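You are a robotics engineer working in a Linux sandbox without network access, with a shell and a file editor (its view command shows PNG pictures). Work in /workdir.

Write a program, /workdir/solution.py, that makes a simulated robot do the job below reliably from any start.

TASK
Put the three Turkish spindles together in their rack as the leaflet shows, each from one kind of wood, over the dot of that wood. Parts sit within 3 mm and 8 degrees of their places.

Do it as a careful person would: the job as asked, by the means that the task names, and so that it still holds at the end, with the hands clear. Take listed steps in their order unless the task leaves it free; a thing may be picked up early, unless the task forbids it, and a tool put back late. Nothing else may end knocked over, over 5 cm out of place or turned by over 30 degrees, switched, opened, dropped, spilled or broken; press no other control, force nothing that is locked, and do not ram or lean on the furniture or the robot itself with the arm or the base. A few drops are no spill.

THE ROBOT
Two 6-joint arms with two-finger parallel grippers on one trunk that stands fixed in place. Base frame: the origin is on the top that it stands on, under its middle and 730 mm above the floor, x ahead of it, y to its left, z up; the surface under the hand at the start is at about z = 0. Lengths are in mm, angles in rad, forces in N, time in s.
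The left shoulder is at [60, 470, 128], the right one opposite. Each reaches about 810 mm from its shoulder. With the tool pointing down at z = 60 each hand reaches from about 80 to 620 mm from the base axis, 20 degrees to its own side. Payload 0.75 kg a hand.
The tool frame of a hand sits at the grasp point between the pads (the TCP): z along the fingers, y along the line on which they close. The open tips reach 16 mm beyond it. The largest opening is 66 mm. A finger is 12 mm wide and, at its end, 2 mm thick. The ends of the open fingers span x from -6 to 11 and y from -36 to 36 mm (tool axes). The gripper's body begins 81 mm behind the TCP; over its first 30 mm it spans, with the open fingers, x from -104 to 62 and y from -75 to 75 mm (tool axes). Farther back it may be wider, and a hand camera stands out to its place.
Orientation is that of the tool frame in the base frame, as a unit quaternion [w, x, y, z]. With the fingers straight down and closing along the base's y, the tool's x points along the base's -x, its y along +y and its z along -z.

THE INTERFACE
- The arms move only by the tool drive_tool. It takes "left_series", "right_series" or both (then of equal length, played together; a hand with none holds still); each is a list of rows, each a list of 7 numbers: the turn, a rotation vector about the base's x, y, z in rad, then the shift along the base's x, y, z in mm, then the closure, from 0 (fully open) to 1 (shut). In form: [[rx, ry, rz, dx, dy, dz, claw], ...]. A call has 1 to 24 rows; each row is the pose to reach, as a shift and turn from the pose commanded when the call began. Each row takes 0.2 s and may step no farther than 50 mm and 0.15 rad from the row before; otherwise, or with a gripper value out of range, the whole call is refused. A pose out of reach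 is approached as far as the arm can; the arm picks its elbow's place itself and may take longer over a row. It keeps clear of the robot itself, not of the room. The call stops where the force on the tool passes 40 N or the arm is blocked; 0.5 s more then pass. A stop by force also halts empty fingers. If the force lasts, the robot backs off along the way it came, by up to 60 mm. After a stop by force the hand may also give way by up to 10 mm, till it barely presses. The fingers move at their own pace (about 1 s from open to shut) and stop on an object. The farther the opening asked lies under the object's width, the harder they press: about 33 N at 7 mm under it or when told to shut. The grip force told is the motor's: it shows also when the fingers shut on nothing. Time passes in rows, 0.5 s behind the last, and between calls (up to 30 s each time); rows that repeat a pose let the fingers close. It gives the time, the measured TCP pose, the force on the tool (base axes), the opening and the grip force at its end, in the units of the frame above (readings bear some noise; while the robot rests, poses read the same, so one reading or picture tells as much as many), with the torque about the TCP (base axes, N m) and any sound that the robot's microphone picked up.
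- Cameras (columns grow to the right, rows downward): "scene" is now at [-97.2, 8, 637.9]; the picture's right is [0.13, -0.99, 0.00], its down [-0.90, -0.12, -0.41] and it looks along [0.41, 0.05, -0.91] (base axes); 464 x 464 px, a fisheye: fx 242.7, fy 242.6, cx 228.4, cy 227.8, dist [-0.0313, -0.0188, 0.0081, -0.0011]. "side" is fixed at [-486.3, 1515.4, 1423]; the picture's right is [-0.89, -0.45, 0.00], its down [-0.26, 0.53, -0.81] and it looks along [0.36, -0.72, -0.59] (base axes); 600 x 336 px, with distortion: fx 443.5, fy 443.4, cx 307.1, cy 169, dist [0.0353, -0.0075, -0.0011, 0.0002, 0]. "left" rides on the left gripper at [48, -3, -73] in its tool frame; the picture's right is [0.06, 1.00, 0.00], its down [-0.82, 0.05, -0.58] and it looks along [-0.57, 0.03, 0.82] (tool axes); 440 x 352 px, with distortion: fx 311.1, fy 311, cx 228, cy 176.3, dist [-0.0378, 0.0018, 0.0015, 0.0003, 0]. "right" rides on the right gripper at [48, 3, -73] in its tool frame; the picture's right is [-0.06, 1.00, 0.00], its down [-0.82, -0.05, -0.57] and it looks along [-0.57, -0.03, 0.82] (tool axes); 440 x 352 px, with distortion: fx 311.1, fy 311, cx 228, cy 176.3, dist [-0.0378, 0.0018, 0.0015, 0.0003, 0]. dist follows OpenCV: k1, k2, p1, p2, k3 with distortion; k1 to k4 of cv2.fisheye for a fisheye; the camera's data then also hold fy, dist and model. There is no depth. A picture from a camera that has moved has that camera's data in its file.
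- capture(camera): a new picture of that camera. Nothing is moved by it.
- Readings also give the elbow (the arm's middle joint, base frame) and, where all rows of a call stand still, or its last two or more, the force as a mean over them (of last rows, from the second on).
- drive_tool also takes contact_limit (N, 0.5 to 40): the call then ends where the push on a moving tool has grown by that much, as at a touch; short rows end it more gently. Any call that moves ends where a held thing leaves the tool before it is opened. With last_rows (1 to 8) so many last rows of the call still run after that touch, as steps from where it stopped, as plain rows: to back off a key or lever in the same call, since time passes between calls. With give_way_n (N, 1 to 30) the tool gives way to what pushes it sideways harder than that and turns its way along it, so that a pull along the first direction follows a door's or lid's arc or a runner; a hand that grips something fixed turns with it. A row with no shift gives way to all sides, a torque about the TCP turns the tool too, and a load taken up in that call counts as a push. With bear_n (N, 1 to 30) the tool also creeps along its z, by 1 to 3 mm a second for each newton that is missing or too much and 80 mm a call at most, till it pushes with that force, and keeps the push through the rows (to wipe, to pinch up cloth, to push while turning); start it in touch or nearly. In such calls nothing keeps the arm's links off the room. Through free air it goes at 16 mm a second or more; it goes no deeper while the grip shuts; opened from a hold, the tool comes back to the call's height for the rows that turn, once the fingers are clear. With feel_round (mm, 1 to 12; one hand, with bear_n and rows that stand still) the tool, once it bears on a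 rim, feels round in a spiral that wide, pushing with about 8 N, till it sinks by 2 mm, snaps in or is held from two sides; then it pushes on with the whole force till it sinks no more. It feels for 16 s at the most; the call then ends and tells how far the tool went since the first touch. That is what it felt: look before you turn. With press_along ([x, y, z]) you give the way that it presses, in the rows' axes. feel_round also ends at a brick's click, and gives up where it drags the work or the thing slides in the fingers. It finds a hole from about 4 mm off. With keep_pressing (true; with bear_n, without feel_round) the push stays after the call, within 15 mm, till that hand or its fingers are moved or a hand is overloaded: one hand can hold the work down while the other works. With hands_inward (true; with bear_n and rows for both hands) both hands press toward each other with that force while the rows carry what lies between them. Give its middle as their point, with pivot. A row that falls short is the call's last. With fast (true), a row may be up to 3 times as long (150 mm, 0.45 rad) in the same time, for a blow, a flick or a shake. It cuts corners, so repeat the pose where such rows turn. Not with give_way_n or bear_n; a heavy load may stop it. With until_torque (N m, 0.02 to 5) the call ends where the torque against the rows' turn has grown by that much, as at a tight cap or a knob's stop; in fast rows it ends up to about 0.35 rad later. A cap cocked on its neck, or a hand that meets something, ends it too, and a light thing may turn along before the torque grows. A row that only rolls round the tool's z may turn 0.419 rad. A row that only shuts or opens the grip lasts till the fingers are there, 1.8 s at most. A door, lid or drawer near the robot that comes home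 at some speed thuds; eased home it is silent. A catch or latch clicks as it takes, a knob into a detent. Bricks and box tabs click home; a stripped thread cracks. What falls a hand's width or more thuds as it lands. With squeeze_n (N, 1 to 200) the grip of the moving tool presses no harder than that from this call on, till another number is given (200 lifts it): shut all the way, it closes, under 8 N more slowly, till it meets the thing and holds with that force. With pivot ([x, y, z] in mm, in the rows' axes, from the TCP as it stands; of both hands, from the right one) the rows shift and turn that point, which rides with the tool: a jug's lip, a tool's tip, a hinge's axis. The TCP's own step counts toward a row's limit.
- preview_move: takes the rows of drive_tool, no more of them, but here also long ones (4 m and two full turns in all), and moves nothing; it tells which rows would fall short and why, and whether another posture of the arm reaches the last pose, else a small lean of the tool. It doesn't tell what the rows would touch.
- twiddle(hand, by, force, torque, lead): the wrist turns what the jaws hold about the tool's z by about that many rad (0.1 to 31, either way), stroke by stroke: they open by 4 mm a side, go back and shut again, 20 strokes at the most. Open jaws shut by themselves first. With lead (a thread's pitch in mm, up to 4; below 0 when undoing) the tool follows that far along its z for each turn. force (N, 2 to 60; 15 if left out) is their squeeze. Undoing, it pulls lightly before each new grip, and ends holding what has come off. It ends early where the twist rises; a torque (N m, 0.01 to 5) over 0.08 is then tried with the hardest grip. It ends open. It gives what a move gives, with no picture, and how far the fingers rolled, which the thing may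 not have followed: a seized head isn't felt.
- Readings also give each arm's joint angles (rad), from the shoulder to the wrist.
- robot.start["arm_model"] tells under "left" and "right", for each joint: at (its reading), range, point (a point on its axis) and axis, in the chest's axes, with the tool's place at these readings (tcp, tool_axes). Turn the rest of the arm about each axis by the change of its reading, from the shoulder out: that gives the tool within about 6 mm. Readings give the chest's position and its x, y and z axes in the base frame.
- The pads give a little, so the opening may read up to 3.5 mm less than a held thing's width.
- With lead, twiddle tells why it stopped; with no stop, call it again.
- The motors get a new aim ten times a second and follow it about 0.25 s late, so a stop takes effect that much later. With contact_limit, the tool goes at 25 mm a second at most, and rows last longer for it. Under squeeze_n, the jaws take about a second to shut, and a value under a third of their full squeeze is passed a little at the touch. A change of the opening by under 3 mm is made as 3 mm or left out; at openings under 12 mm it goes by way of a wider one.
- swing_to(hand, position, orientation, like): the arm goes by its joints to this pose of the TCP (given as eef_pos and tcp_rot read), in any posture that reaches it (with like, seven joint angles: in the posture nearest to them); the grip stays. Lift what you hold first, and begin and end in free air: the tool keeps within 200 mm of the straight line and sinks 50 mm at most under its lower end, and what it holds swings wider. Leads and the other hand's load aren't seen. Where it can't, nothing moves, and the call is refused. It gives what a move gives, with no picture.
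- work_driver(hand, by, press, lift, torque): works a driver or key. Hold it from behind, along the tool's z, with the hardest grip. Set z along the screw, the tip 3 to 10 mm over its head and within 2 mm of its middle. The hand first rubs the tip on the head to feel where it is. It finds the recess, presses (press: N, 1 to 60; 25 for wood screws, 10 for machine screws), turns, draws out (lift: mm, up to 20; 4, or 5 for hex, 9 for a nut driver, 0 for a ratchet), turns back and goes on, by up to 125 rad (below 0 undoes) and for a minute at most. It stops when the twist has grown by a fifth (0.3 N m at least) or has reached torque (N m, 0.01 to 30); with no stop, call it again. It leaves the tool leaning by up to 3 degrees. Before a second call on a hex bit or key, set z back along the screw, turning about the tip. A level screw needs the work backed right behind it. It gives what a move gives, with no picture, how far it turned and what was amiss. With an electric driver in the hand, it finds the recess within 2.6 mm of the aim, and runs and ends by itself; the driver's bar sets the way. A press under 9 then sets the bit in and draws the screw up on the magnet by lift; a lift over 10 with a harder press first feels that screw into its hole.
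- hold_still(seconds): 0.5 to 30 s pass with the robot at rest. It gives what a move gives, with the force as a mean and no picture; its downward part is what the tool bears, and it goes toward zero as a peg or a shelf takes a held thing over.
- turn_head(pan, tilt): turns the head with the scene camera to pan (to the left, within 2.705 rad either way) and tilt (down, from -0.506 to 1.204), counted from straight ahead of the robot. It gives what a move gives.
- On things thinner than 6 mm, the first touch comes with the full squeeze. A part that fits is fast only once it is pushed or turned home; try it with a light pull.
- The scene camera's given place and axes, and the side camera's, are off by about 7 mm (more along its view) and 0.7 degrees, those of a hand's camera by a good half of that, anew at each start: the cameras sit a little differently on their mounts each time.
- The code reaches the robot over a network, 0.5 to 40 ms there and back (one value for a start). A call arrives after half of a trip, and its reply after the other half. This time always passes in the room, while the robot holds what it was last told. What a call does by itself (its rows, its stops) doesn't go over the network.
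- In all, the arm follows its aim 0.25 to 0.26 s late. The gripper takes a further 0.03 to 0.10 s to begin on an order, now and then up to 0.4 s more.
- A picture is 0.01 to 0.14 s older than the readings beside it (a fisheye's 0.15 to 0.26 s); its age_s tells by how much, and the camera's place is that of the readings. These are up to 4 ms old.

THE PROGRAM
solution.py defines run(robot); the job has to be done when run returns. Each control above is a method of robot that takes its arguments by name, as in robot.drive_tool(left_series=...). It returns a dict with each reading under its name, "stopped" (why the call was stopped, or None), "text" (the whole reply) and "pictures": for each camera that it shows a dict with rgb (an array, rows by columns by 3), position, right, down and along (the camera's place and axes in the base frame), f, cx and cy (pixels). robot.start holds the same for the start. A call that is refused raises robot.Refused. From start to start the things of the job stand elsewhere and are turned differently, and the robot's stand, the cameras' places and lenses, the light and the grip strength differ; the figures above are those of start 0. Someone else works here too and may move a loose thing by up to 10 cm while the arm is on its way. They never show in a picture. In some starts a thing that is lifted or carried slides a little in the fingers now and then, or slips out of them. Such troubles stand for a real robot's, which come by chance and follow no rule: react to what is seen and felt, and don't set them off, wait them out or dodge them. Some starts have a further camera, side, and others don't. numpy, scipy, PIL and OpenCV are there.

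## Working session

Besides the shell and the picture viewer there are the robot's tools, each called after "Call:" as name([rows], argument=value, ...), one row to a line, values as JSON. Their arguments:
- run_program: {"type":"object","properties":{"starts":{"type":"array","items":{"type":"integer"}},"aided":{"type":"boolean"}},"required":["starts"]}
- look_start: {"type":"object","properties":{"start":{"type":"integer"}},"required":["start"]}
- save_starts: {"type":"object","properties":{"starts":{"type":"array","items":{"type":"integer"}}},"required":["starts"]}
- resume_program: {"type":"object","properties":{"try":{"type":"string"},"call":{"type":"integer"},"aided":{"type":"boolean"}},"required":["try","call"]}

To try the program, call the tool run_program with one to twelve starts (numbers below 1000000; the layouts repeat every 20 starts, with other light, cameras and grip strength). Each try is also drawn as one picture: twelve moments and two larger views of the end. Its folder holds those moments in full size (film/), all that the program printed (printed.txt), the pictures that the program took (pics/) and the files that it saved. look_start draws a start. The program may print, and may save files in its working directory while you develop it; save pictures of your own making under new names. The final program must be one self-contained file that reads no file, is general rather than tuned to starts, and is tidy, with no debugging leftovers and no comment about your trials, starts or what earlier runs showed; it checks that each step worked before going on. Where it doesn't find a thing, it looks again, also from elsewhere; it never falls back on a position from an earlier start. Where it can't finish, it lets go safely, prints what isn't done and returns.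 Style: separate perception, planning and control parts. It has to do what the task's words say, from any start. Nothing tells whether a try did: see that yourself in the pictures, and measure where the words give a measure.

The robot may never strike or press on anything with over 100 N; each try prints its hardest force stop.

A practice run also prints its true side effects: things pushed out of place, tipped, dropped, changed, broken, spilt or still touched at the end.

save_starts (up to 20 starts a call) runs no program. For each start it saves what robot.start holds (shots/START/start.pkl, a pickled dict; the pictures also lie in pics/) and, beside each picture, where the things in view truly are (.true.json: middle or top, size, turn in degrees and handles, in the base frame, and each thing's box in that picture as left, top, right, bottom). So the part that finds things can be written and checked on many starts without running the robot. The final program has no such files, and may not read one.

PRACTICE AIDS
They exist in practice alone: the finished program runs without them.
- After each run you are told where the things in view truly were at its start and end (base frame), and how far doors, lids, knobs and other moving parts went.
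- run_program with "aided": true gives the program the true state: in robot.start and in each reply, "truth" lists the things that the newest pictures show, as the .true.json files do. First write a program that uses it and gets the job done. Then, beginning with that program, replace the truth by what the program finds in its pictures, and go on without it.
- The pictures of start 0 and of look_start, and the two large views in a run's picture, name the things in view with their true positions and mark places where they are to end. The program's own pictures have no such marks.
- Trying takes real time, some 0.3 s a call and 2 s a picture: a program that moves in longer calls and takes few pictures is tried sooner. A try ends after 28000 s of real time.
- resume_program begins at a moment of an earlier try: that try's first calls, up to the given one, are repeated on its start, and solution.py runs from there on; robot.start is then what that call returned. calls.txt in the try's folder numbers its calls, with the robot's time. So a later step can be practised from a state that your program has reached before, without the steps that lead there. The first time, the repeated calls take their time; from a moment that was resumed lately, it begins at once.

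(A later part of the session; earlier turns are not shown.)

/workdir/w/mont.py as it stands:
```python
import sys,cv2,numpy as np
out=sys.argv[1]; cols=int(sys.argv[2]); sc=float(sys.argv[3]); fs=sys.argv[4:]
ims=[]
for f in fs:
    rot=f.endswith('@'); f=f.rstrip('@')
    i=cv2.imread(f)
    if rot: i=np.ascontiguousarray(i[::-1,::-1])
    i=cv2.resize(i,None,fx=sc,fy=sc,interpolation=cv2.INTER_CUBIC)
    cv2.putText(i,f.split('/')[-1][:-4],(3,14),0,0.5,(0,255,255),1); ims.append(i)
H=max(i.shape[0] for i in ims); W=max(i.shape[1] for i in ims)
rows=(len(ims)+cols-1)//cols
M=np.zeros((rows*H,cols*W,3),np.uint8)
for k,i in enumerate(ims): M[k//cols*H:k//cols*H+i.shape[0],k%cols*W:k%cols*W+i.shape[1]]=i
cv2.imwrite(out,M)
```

View /workdir/w/a.png

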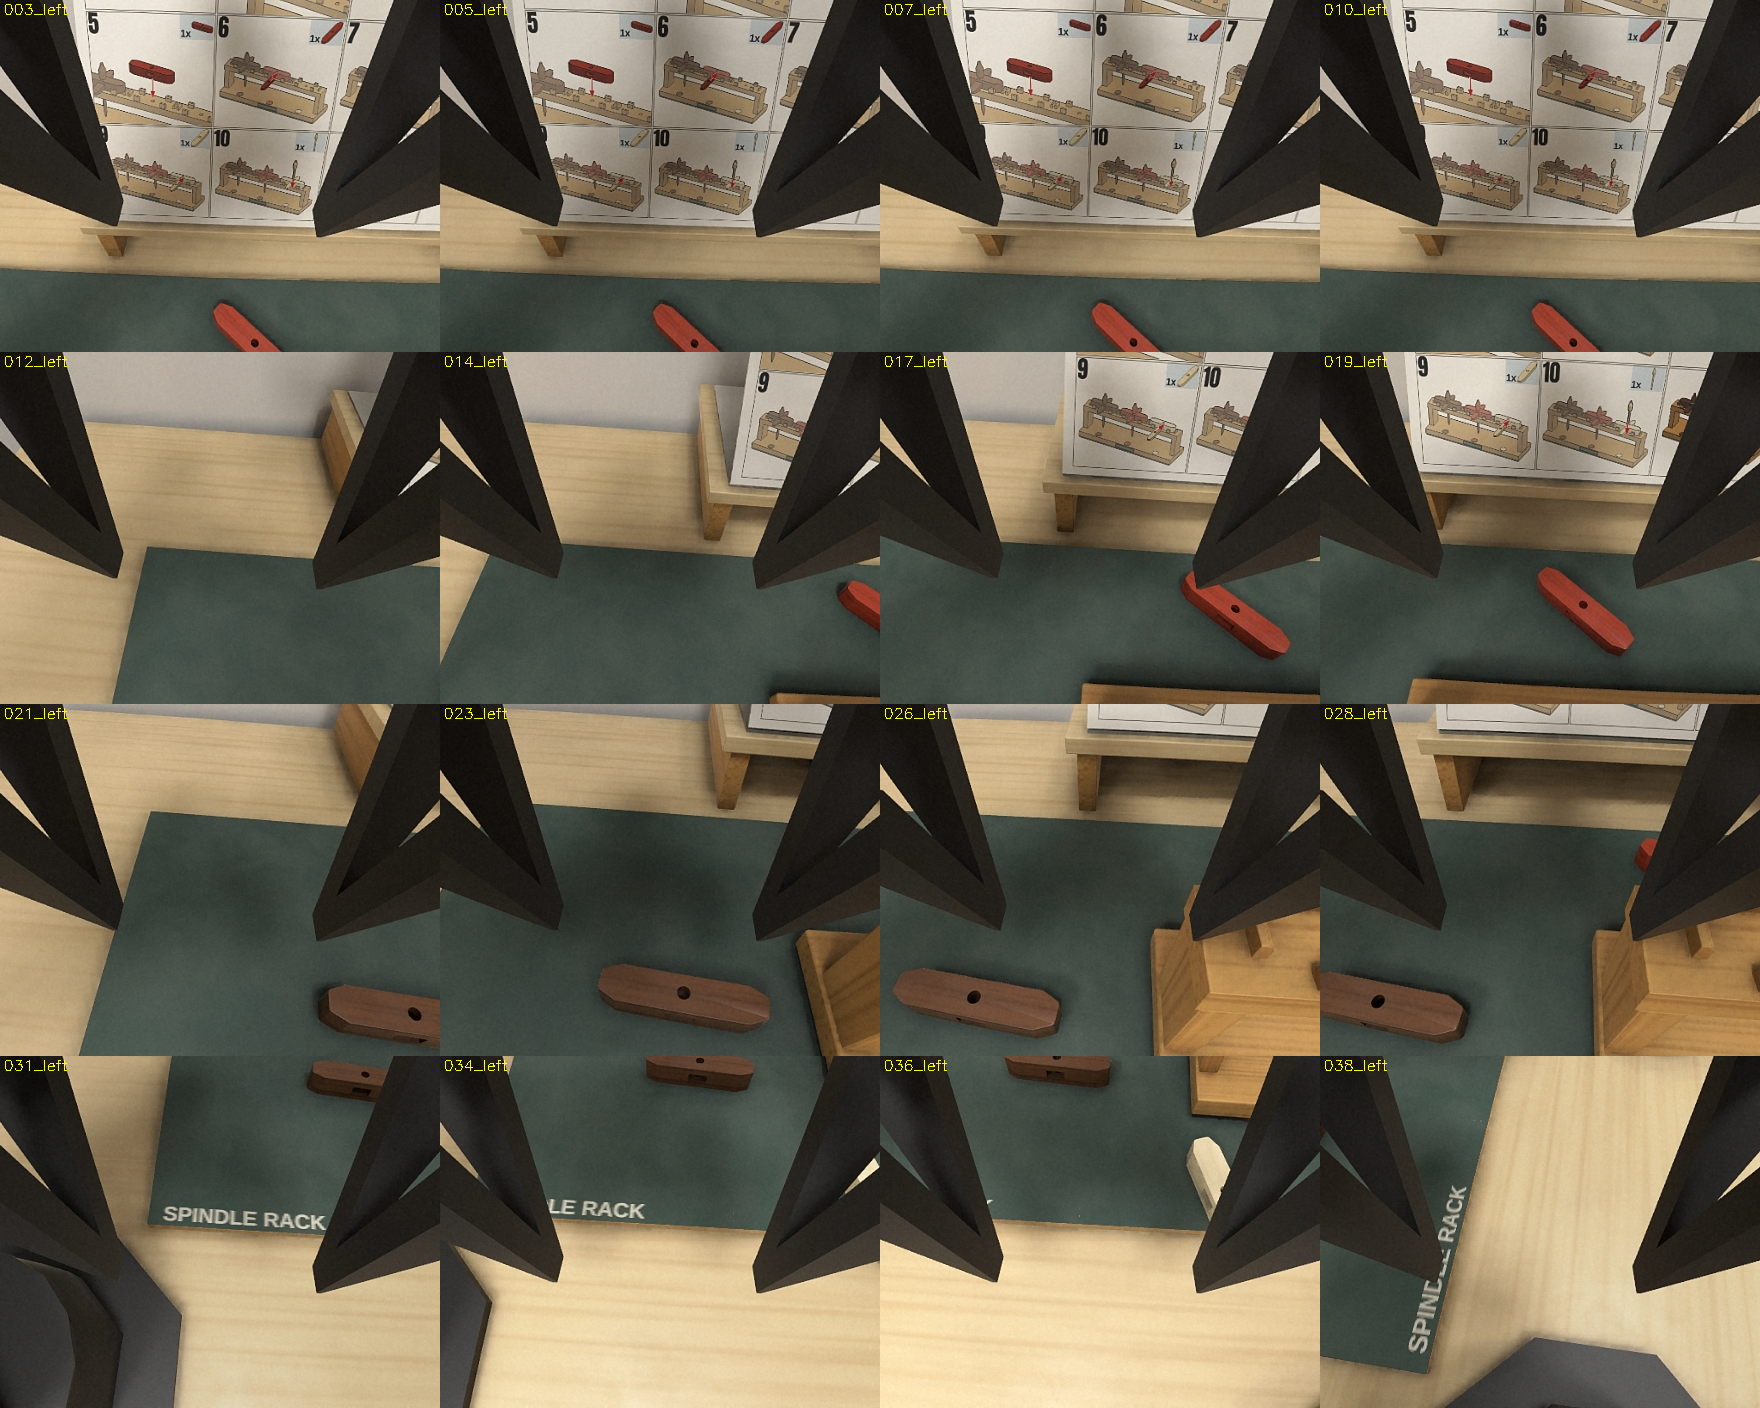

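View /workdir/w/b.png

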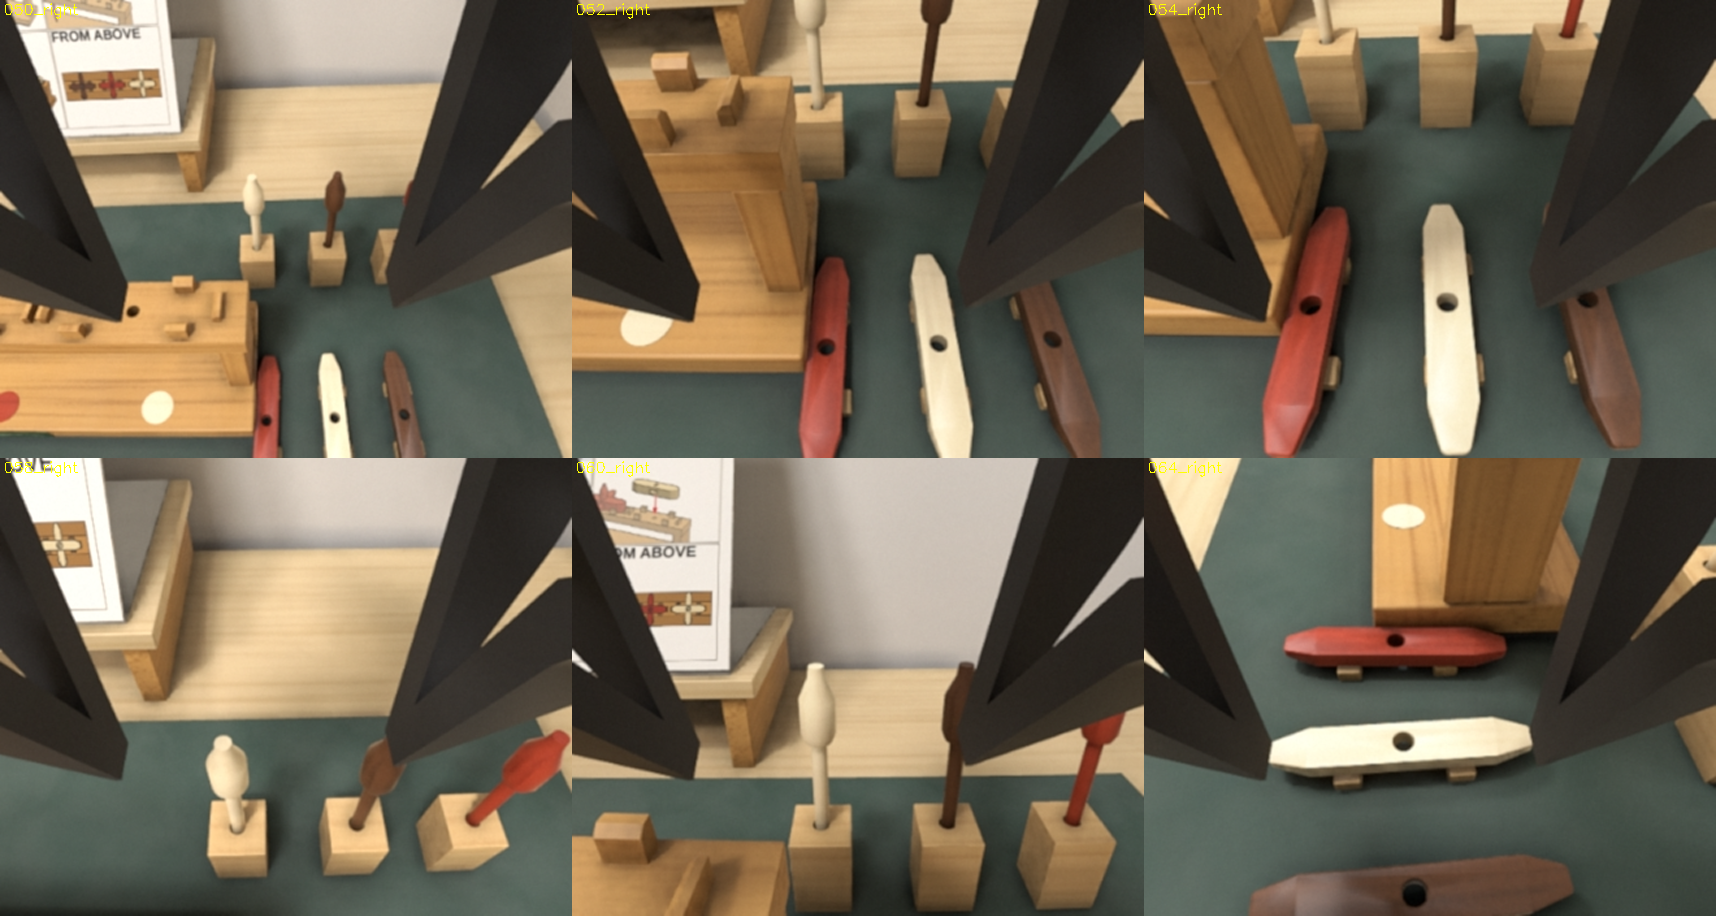

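```bash
cd /workdir; cat > w/base.py <<'E'
import numpy as np, pickle, math, time
from scipy.spatial.transform import Rotation as Rot
DOWN=np.diag([-1.,1,-1])
def q2R(q): return Rot.from_quat([q[1],q[2],q[3],q[0]]).as_matrix()
def R2q(R):
    x,y,z,w=Rot.from_matrix(R).as_quat(); return [float(w),float(x),float(y),float(z)]
def rv(v): return Rot.from_rotvec(v).as_matrix()
def lg(R): return Rot.from_matrix(R).as_rotvec()
def Rz(a): c,s=math.cos(a),math.sin(a); return np.array([[c,-s,0],[s,c,0],[0,0,1.]])
def Ry(a): c,s=math.cos(a),math.sin(a); return np.array([[c,0,s],[0,1.,0],[-s,0,c]])
def Rx(a): c,s=math.cos(a),math.sin(a); return np.array([[1.,0,0],[0,c,-s],[0,s,c]])
SG={'left':-1,'right':1}
UP,BEND,FORE,TOOL=305.94,0.1974,300.,199.7
LO=np.array([-3.054,-1.815,0.3,-3.054,-1.832,-3.054]); HI=np.array([3.054,1.221,3.1,3.054,2.199,3.054])
def sh(side): return np.array([60.,-470*SG[side],128])
def fk(side,q):
    s=SG[side]; A=Rz(s*q[0])
    e=sh(side)+A@Ry(q[1]+BEND)@[0,0,UP]; B=A@Ry(q[1]+q[2]); w=e+B[:,2]*FORE
    R=B@Rz(s*q[3])@Ry(q[4])@Rz(s*q[5])
    return w+R[:,2]*TOOL,R
def ik(side,p,R):
    s=SG[side]; w=p-R[:,2]*TOOL-sh(side); d=np.linalg.norm(w)
    if d>UP+FORE-0.5 or d<60: return []
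    a=math.atan2(w[1],w[0]); r=math.hypot(w[0],w[1])
    e=math.pi-math.acos((UP**2+FORE**2-d*d)/(2*UP*FORE))
    u=math.atan2(r,w[2])-math.acos((UP**2+d*d-FORE**2)/(2*UP*d))
    q2=u-BEND; q3=e+BEND
    M=(Rz(a)@Ry(q2+q3)).T@R; out=[]
    for f in (1,-1):
        out.append(np.array([s*a,q2,q3,s*math.atan2(f*M[1,2],f*M[0,2]),f*math.acos(np.clip(M[2,2],-1,1)),s*math.atan2(f*M[2,1],-f*M[2,0])]))
    return out
def margin(q): return float(min((q-LO).min(),(HI-q).min()))
CAMP={'left':np.array([48,-3,-73.]),'right':np.array([48,3,-73.])}
def camR(side):
    s=-SG[side]; z=np.array([-.571,.0335*s,.82]); x=np.array([.0585*s,.998,0]); z/=np.linalg.norm(z); x-=z*(x@z); x/=np.linalg.norm(x)
    return np.c_[x,np.cross(z,x),z]
LOG=[]
class Arm:
    def __init__(s,robot,side):
        s.r=robot; s.side=side; s.last=robot.start
        s.cp,s.cR=s.pose(); s.claw=0.
    def pose(s):
        return np.array(s.last[s.side+'_eef_pos'],float), q2R(s.last[s.side+'_tcp_rot'])
    def q(s): return np.delete(s.last[s.side+'_joint angles'],2)
    def note(s,kind):
        LOG.append((kind,s.side,s.cp.copy(),s.cR.copy(),{k:v for k,v in s.last.items() if k!='pictures'}))
        if s.last['stopped']: print('STOP',s.last['stopped'])
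        if 'out of reach' in s.last['text']: print(s.last['text']); dump(); raise SystemExit
    def go(s,p,R=None,claw=None,step=40,hold=1,**kw):
        p=np.array(p,float); R=s.cR if R is None else R
        claw=s.claw if claw is None else claw
        while True:
            d=p-s.cp; w=lg(R@s.cR.T)
            n=max(1,int(math.ceil(max(np.linalg.norm(d)/step,np.linalg.norm(w)/0.14))))
            m=min(n,24-hold)
            rows=[[*map(float,w*k/n),*map(float,d*k/n),float(claw)] for k in range(1,m+1)]
            if m==n: rows+= [rows[-1]]*hold
            s.last=s.r.drive_tool(**{s.side+'_series':rows},**kw)
            s.cp=s.cp+d*m/n; s.cR=rv(w*m/n)@s.cR; s.claw=claw
            s.note('move')
            if m==n or s.last['stopped']: break
        return s.last
    def swing(s,p,R,q=None):
        if q is None: q=max(ik(s.side,np.array(p,float),R),key=margin)
        s.last=s.r.swing_to(hand=s.side,position=[float(v) for v in p],orientation=R2q(R),like=[float(v) for v in np.insert(q,2,0)])
        s.cp=np.array(p,float); s.cR=R; s.note('swing')
    def pic(s,cam=None,tag=''):
        r=s.r.capture(camera=cam or s.side)
        LOG.append(('pic',cam or s.side,tag,r))
        return r
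def dump(): pickle.dump(LOG,open('log.pkl','wb'))
def viewpose(side,target,direction,dist,zmin=150):
    z=np.array(direction,float); z/=np.linalg.norm(z); best=None
    x0=np.cross(z,[0.1,0.2,1]); x0/=np.linalg.norm(x0)
    for a in np.radians(np.arange(0,360,10)):
        x=rv(z*a)@x0; R=np.c_[x,np.cross(z,x),z]@camR(side).T
        p=np.array(target)-z*dist-R@CAMP[side]
        pts=np.array([[0,36,16],[0,-36,16]]+[[i,j,-81] for i in(-104,62) for j in (-75,75)])@R.T+p
        if pts[:,2].min()<zmin: continue
        for q in ik(side,p,R):
            m=min(margin(q),abs(q[4]),0.6)-0.02*abs(q[3])
            if best is None or m>best[0]: best=(m,p,R,q)
    return best
E
cat > w/t1.py <<'E'
import sys; sys.path.insert(0,'w')
from base import *
L=pickle.load(open('runs/004_start0/log.pkl','rb'))
for e in L[::4]:
    if e[0]=='move':
        r=e[4]; s=e[1]; q=np.delete(r[s+'_joint angles'],2); p,R=fk(s,q)
        print((p-r[s+'_eef_pos']).round(1), lg(R@q2R(r[s+'_tcp_rot']).T).round(3), (min(ik(s,np.array(r[s+'_eef_pos']),q2R(r[s+'_tcp_rot'])),key=lambda k:abs(k-q).sum())-q).round(4))
e=L[2][3]['pictures']['left']; r=L[1][4]; R=q2R(r['left_tcp_rot'])
print(R.T@(e['position']-r['left_eef_pos']), R.T@np.c_[e['right'],e['down'],e['along']], camR('left'))
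up=np.array([0.59,0,0.81])
for u,y,s in((80,170,'left'),(80,70,'left'),(80,-30,'right'),(80,-130,'right'),(-100,-30,'right'),(-10,-130,'right'),(-10,-30,'right')):
    print(viewpose(s,np.array([621,y,213])+up*u,[0.81,0.25*SG[s],-0.45],170))
E
python3 w/t1.py
```

```text
[0.1 0.1 0.2] [-0.003  0.    -0.   ] [-0.0023 -0.0012  0.0017  0.0026 -0.0014 -0.002 ]
[ 0.  -0.3  0.3] [-0.     0.001 -0.002] [-0.     -0.001   0.0018 -0.0004 -0.0011  0.0016]
[ 0.  -0.3  0.3] [ 0.001  0.003 -0.001] [ 0.0016 -0.0021  0.0022 -0.0015 -0.0016  0.0032]
[0.2 0.2 0.4] [ 0.    -0.    -0.002] [ 0.0001 -0.0007  0.0017  0.0004 -0.0004  0.002 ]
[ 0.1 -0.3  0.1] [-0.001  0.001  0.003] [ 0.0008 -0.0002  0.0006  0.0005 -0.0017  0.0034]
[0.4 0.  0.3] [-0.002  0.002 -0.   ] [ 0.0003 -0.0025  0.0032  0.0006 -0.0032 -0.0002]
[0.5 0.1 0.3] [-0.001 -0.001  0.002] [-0.0004 -0.0012  0.0022  0.0015 -0.0004  0.0015]
[ 47.01513096  -2.80143169 -72.2336448 ] [[ 0.05960169 -0.81615461 -0.57464321]
 [ 0.99817017  0.04965286  0.03304974]
 [ 0.00159892 -0.57560774  0.8176688 ]] [[ 5.85336461e-02 -8.18773688e-01 -5.71124733e-01]
 [ 9.98285436e-01  4.79942492e-02  3.35073180e-02]
 [-2.42075151e-05 -5.72106809e-01  8.20179126e-01]]
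(np.float64(0.587813900403974), array([597.35446857, 189.77412688, 315.4844207 ]), array([[-0.87665862, -0.22056575,  0.42757504],
       [-0.47097071,  0.57495007, -0.66904335],
       [-0.09826625, -0.78789794, -0.60791494]]), array([0.31368829, 0.43893871, 0.92088073, 0.60930498, 1.07895018,
       0.66458473]))
(np.float64(0.5866940803498694), array([597.6084475 ,  89.39611186, 316.15159113]), array([[-0.78608613, -0.36795601,  0.49666585],
       [-0.6025468 ,  0.27694594, -0.74849068],
       [ 0.13786205, -0.88764256, -0.43941408]]), array([0.48515763, 0.50976152, 0.91611396, 0.66529598, 0.7717575 ,
       0.97713403]))
(np.float64(0.5762060247802134), array([599.58369406, -51.42714697, 318.57868209]), array([[-0.08986215,  0.20424198,  0.97478716],
       [-0.12219788, -0.97361309,  0.192731  ],
       [ 0.9884293 , -0.10179771,  0.1124489 ]]), array([ 0.83386448,  0.59128139,  1.13851125,  1.18969876, -0.69206062,
        2.06997418]))
(np.float64(0.5875228606431069), array([ 597.42493165, -149.62253274,  315.69547322]), array([[-0.85145364,  0.27376912,  0.44729987],
       [ 0.52390354,  0.48224393,  0.70211529],
       [-0.02349015,  0.8321606 , -0.55403696]]), array([0.3822854 , 0.4664138 , 0.91198586, 0.62385697, 0.97821865,
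       0.78279191]))
(np.float64(0.5948947943098514), array([491.28679618, -52.00004545, 168.68598899]), array([[-0.83345421, -0.34114429,  0.43471215],
       [-0.31248305,  0.93978754,  0.13839696],
       [-0.4557504 , -0.02049265, -0.88987169]]), array([ 0.84776275,  0.60835453,  0.94074219, -0.25526028,  1.18963096,
        0.54142935]))
(np.float64(0.5992682468395054), array([ 544.27002386, -151.61182898,  241.59147462]), array([[-0.87417239, -0.26080092,  0.40964072],
       [-0.17534364,  0.95615662,  0.23456156],
       [-0.45285455,  0.13321934, -0.8815755 ]]), array([ 0.59354908,  0.47110838,  0.9337387 , -0.03658766,  1.24646578,
        0.36260784]))
(np.float64(0.5942307344169695), array([544.15896658, -50.14798451, 242.20481844]), array([[-0.91109714,  0.10407932,  0.39883517],
       [ 0.34001195,  0.73674745,  0.58446135],
       [-0.23301045,  0.66810979, -0.7066367 ]]), array([0.64310766, 0.54573173, 0.92476233, 0.28846328, 0.93287   ,
       0.82367997]))
```

```bash
cd /workdir; cat w/base.py > solution.py; cat >> solution.py <<'E'
def run(robot):
    L=Arm(robot,'left'); Rr=Arm(robot,'right')
    Rr.go([300,-400,280],DOWN)
    up=np.array([0.59,0,0.81])
    def look(A,t,d,dist,tag,zmin=150):
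        b=viewpose(A.side,t,d,dist,zmin)
        if b is None or b[0]<0.05: print('skip',t,d); return
        try: A.swing(b[1],b[2],b[3])
        except robot.Refused as e: print('refused',e); return
        A.pic(tag=tag)
    for u,y in((70,170),(70,70),(-10,170),(-90,70)):
        look(L,np.array([621,y,213])+up*u,[0.81,-0.25,-0.45],165,'leaf')
    L.swing([300,200,250],DOWN)
    for t,d,dist in (([335,130,116],[0,-0.2,-1],150),([335,130,116],[0.7,-0.2,-1],150),([335,130,116],[1,-0.2,-0.5],170),([335,130,116],[0,-1,-0.6],170),([335,75,116],[0.1,-0.3,-1],150),([335,20,116],[0.3,-0.5,-1],160),([320,100,70],[1,-0.3,-0.7],260),([335,130,116],[-0.6,-0.5,-1],160)):
        look(L,t,d,dist,'rack',145)
    L.swing([300,330,250],DOWN)
    for t,d,dist in (([320,277,20],[0,-0.1,-1],130),([320,277,20],[1,0,-1],140),([320,277,20],[1,0,-0.5],150)):
        look(L,t,d,dist,'thick',40)
    L.swing([300,400,250],DOWN)
    for c in (0,0.3,0.6,0.8,1.0):
        L.go(L.cp,claw=c,hold=5); L.pic(tag='finger')
    for u,y in((70,-30),(70,-130),(-10,-30),(-90,-30),(-90,-130)):
        look(Rr,np.array([621,y,213])+up*u,[0.81,0.25,-0.45],165,'leaf',170)
    Rr.swing([300,-200,250],DOWN)
    for t,d,dist in (([335,-90,116],[0,0.2,-1],150),([335,-90,116],[0.7,0.2,-1],150),([335,-90,116],[1,0.2,-0.4],190),([335,-90,116],[0,1,-0.6],170),([320,-60,70],[1,0.3,-0.7],260)):
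        look(Rr,t,d,dist,'rack',150)
    Rr.swing([260,-330,250],DOWN)
    for t,d,dist in (([275,-310,20],[0,0.1,-1],130),([275,-310,20],[0,1,-0.6],150),([275,-310,20],[1,0,-0.6],150)):
        look(Rr,t,d,dist,'thin',40)
    Rr.swing([260,-330,250],DOWN)
    Rr.swing([350,-324,130],Ry(-0.8)@DOWN); Rr.pic(tag='shaft')
    Rr.swing([260,-330,250],DOWN)
    dump()
E
```

```text
(no output)
```

Call:
run_program(starts=[0], aided=true)

```text
start 0: the program ran to its end; ended at 53 s after 52 calls; force stops 0; side effects: none; picture: runs/005_start0/film.png
truly, at the start (base frame, mm): walnut thick arm middle [320.0, 277.0, 19.0], turned 84.0 degrees; walnut thin arm middle [275.0, -310.0, 19.0], turned -90.0 degrees; walnut shaft middle [406.0, -264.0, 72.0], turned -90.0 degrees; padauk thick arm middle [431.0, 74.0, 19.0], turned -131.0 degrees; padauk thin arm middle [275.0, -210.0, 19.0], turned -90.0 degrees; padauk shaft middle [404.0, -324.0, 72.0], turned -90.0 degrees; maple thick arm middle [195.0, 140.0, 19.0], turned 18.0 degrees; maple thin arm middle [275.0, -260.0, 19.0], turned -90.0 degrees; maple shaft middle [406.0, -204.0, 72.0], turned -90.0 degrees; spindle rack middle [315.0, 20.0, 68.0], turned -90.0 degrees; spindle rack kit board middle [335.0, 20.0, 27.0], turned -90.0 degrees; spindle rack leaflet middle [621.0, 20.0, 213.0], turned -90.0 degrees
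truly, at the end (base frame, mm): walnut thick arm middle [320.0, 277.0, 19.0], turned 84.0 degrees; walnut thin arm middle [275.0, -310.0, 19.0], turned -90.0 degrees; walnut shaft middle [406.0, -264.0, 72.0], turned -90.0 degrees; padauk thick arm middle [431.0, 74.0, 19.0], turned -131.0 degrees; padauk thin arm middle [275.0, -210.0, 19.0], turned -90.0 degrees; padauk shaft middle [404.0, -324.0, 72.0], turned -90.0 degrees; maple thick arm middle [195.0, 140.0, 19.0], turned 18.0 degrees; maple thin arm middle [275.0, -260.0, 19.0], turned -90.0 degrees; maple shaft middle [406.0, -204.0, 72.0], turned -90.0 degrees; spindle rack middle [315.0, 20.0, 68.0], turned -90.0 degrees; spindle rack kit board middle [335.0, 20.0, 27.0], turned -90.0 degrees
skip [335, 130, 116] [1, -0.2, -0.5]
skip [335, 130, 116] [0, -1, -0.6]
skip [320, 277, 20] [1, 0, -1]
skip [320, 277, 20] [1, 0, -0.5]
skip [567.9 -30.  140.1] [0.81, 0.25, -0.45]
skip [ 567.9 -130.   140.1] [0.81, 0.25, -0.45]
skip [335, -90, 116] [0.7, 0.2, -1]
skip [335, -90, 116] [1, 0.2, -0.4]
skip [335, -90, 116] [0, 1, -0.6]
skip [320, -60, 70] [1, 0.3, -0.7]
skip [275, -310, 20] [0, 1, -0.6]
skip [275, -310, 20] [1, 0, -0.6]
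```

```bash
cd /workdir; ls runs/005_start0/pics/*.png | xargs -n1 basename | tr '\n' ' '
```

```text
000_left.png 000_right.png 000_scene.png 000_side.png 003_left.png 005_left.png 008_left.png 010_left.png 014_left.png 016_left.png 018_left.png 021_left.png 023_left.png 025_left.png 029_left.png 032_left.png 035_left.png 037_left.png 039_left.png 042_left.png 044_right.png 046_right.png 048_right.png 052_right.png 056_right.png 059_right.png 
```

```bash
cd /workdir; P=runs/005_start0/pics; python3 w/mont.py w/a.png 3 1.5 $P/003_left.png $P/005_left.png $P/008_left.png $P/010_left.png $P/044_right.png $P/046_right.png ; python3 w/mont.py w/b.png 3 1.5 $P/0{14,16,18,21,23,25,29}_left.png $P/05{2,6}_right.png
```

```text
(no output)
```

View /workdir/w/a.png

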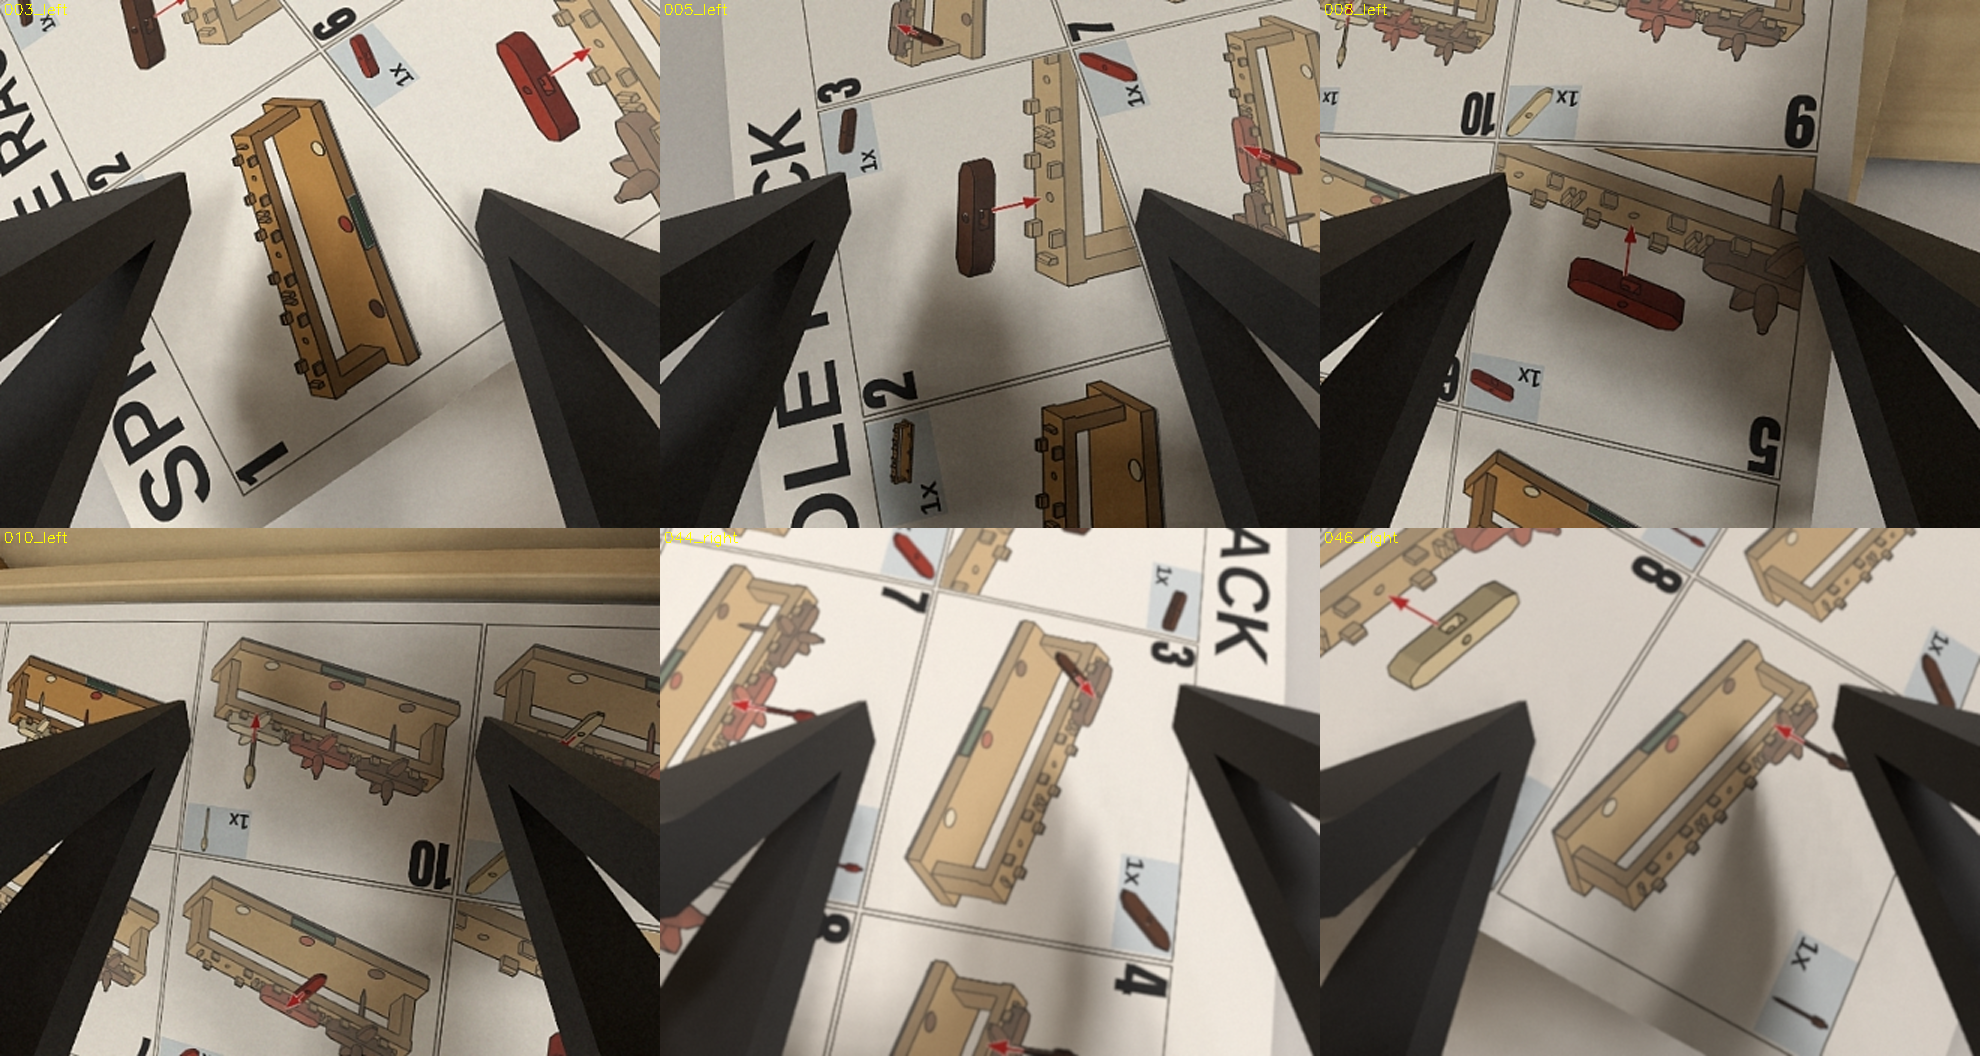

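View /workdir/w/b.png

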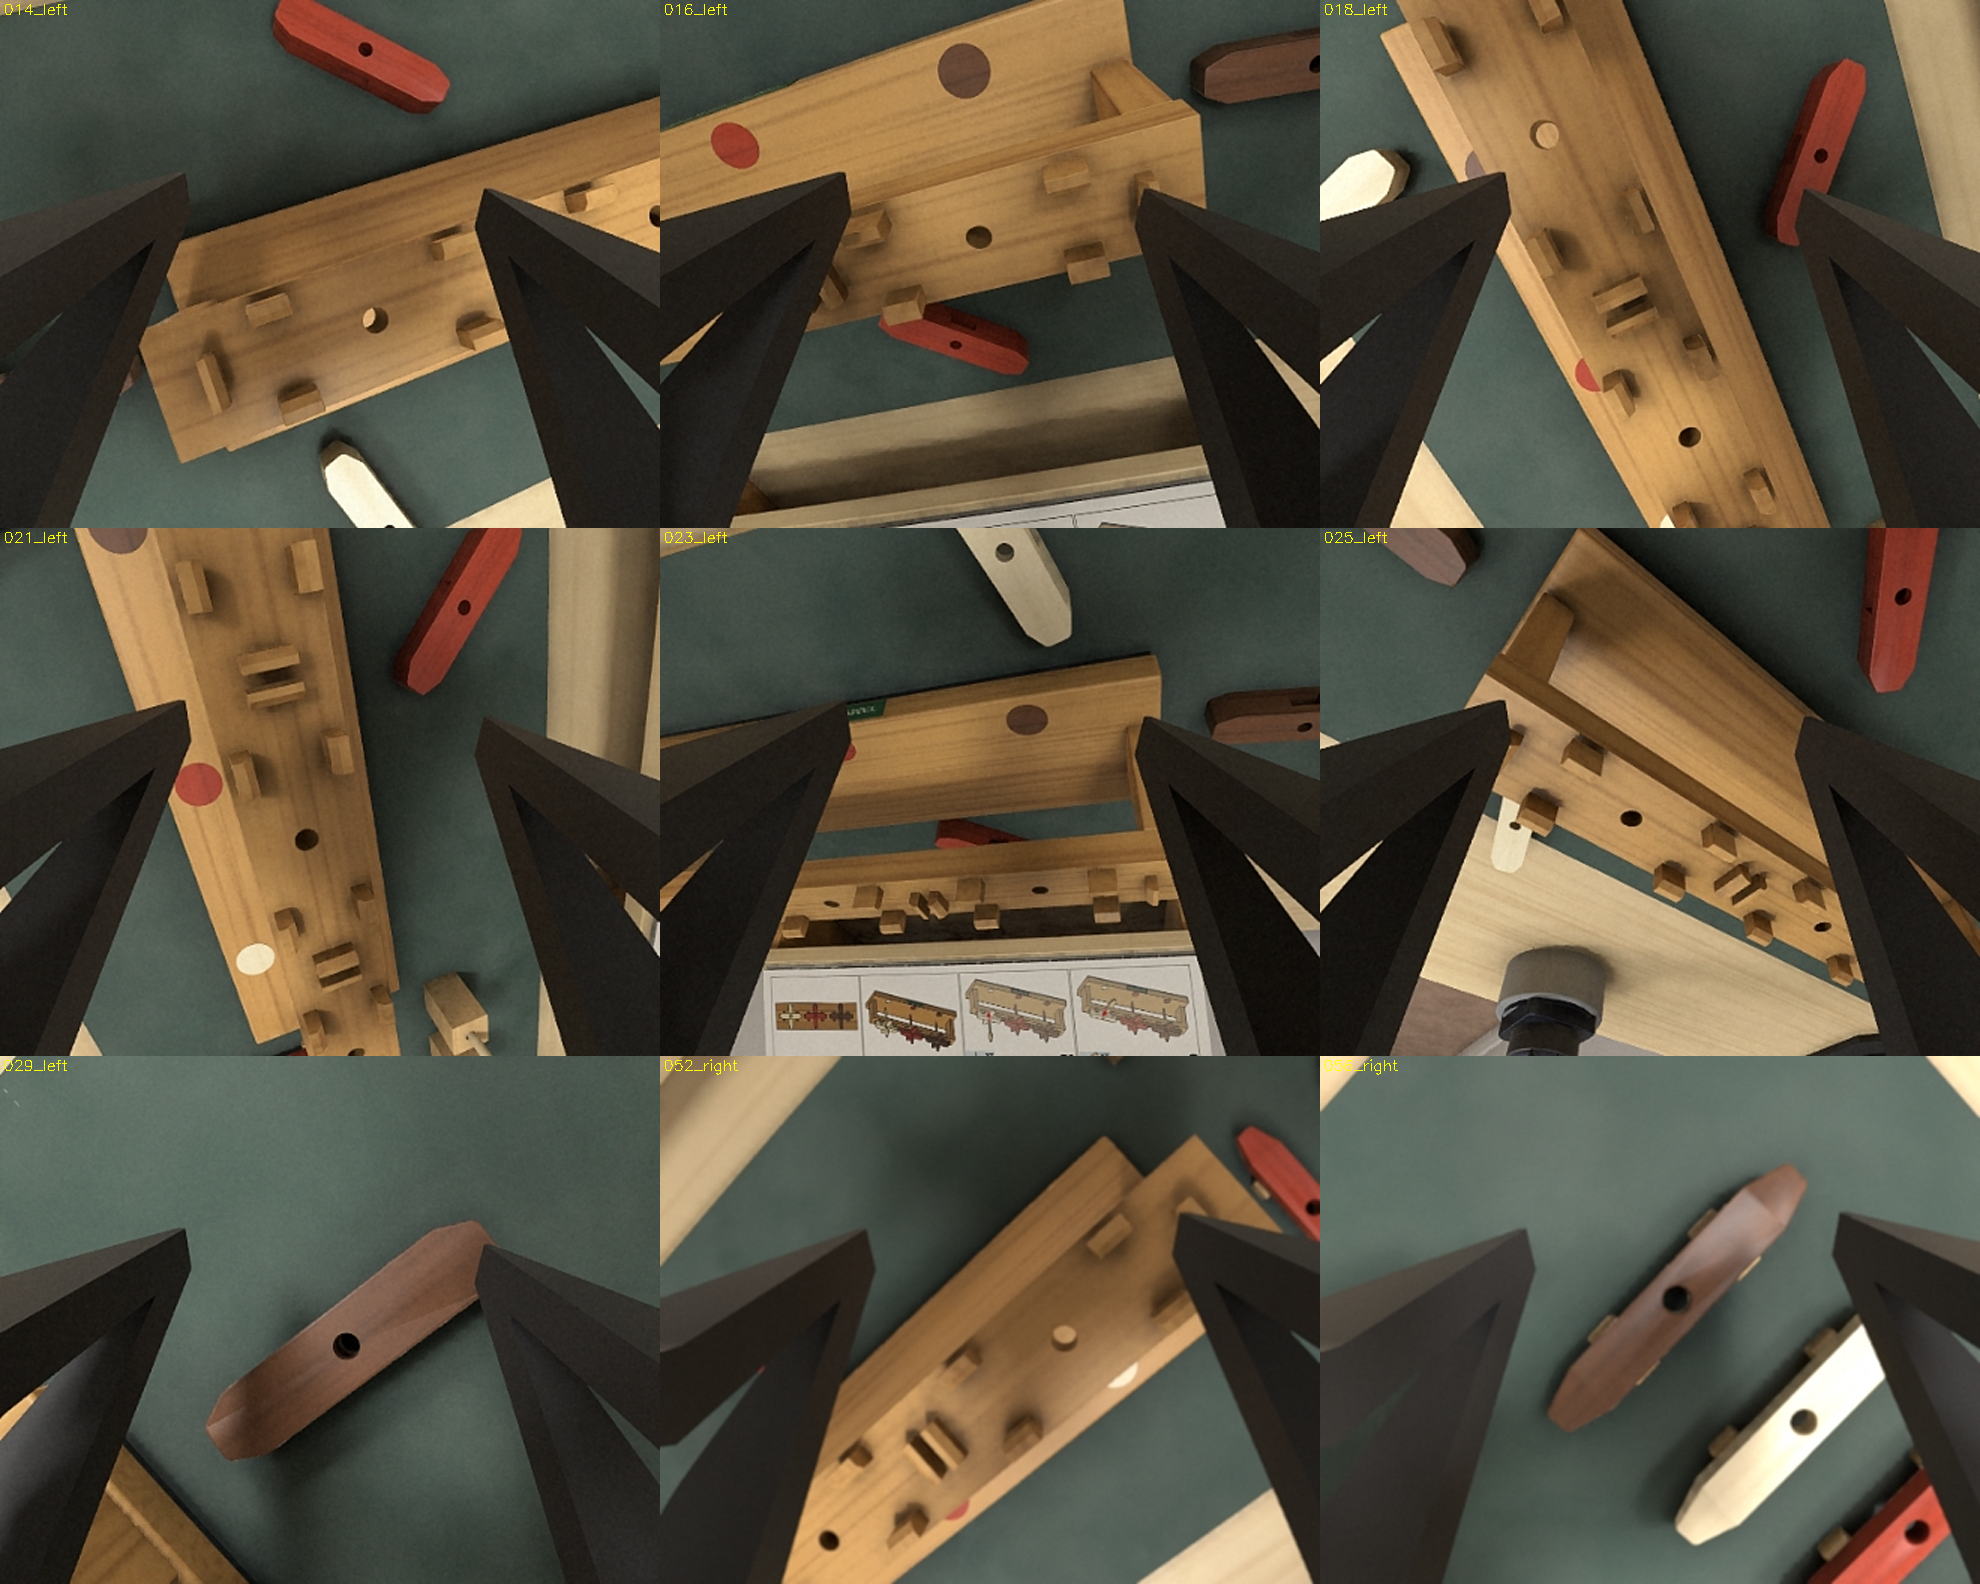

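```bash
cd /workdir; cat > w/zoom.py <<'E'
import sys,cv2,numpy as np
f,out=sys.argv[1:3]; x0,y0,x1,y1,s=map(int,sys.argv[3:8]); g=float(sys.argv[8]) if len(sys.argv)>8 else 1
i=cv2.imread(f)[y0:y1,x0:x1]; i=(255*(i/255.)**g).astype(np.uint8)
i=cv2.resize(i,None,fx=s,fy=s,interpolation=cv2.INTER_CUBIC)
for x in range((x0+19)//20*20,x1,20):
    X=int((x-x0+.5)*s); cv2.line(i,(X,0),(X,8),(0,255,255),1); cv2.putText(i,str(x),(X-12,20),0,0.4,(0,255,255),1)
    for y in range((y0+19)//20*20,y1,20): cv2.circle(i,(X,int((y-y0+.5)*s)),1,(255,255,0),-1)
for y in range((y0+19)//20*20,y1,20):
    Y=int((y-y0+.5)*s); cv2.line(i,(0,Y),(8,Y),(0,255,255),1); cv2.putText(i,str(y),(10,Y+4),0,0.4,(0,255,255),1)
cv2.imwrite(out,i)
E
P=runs/005_start0/pics; python3 w/zoom.py $P/016_left.png w/a.png 0 0 440 260 4; python3 w/zoom.py $P/025_left.png w/b.png 80 0 400 320 4;  python3 w/zoom.py $P/023_left.png w/c.png 60 60 400 300 4
```

```text
(no output)
```

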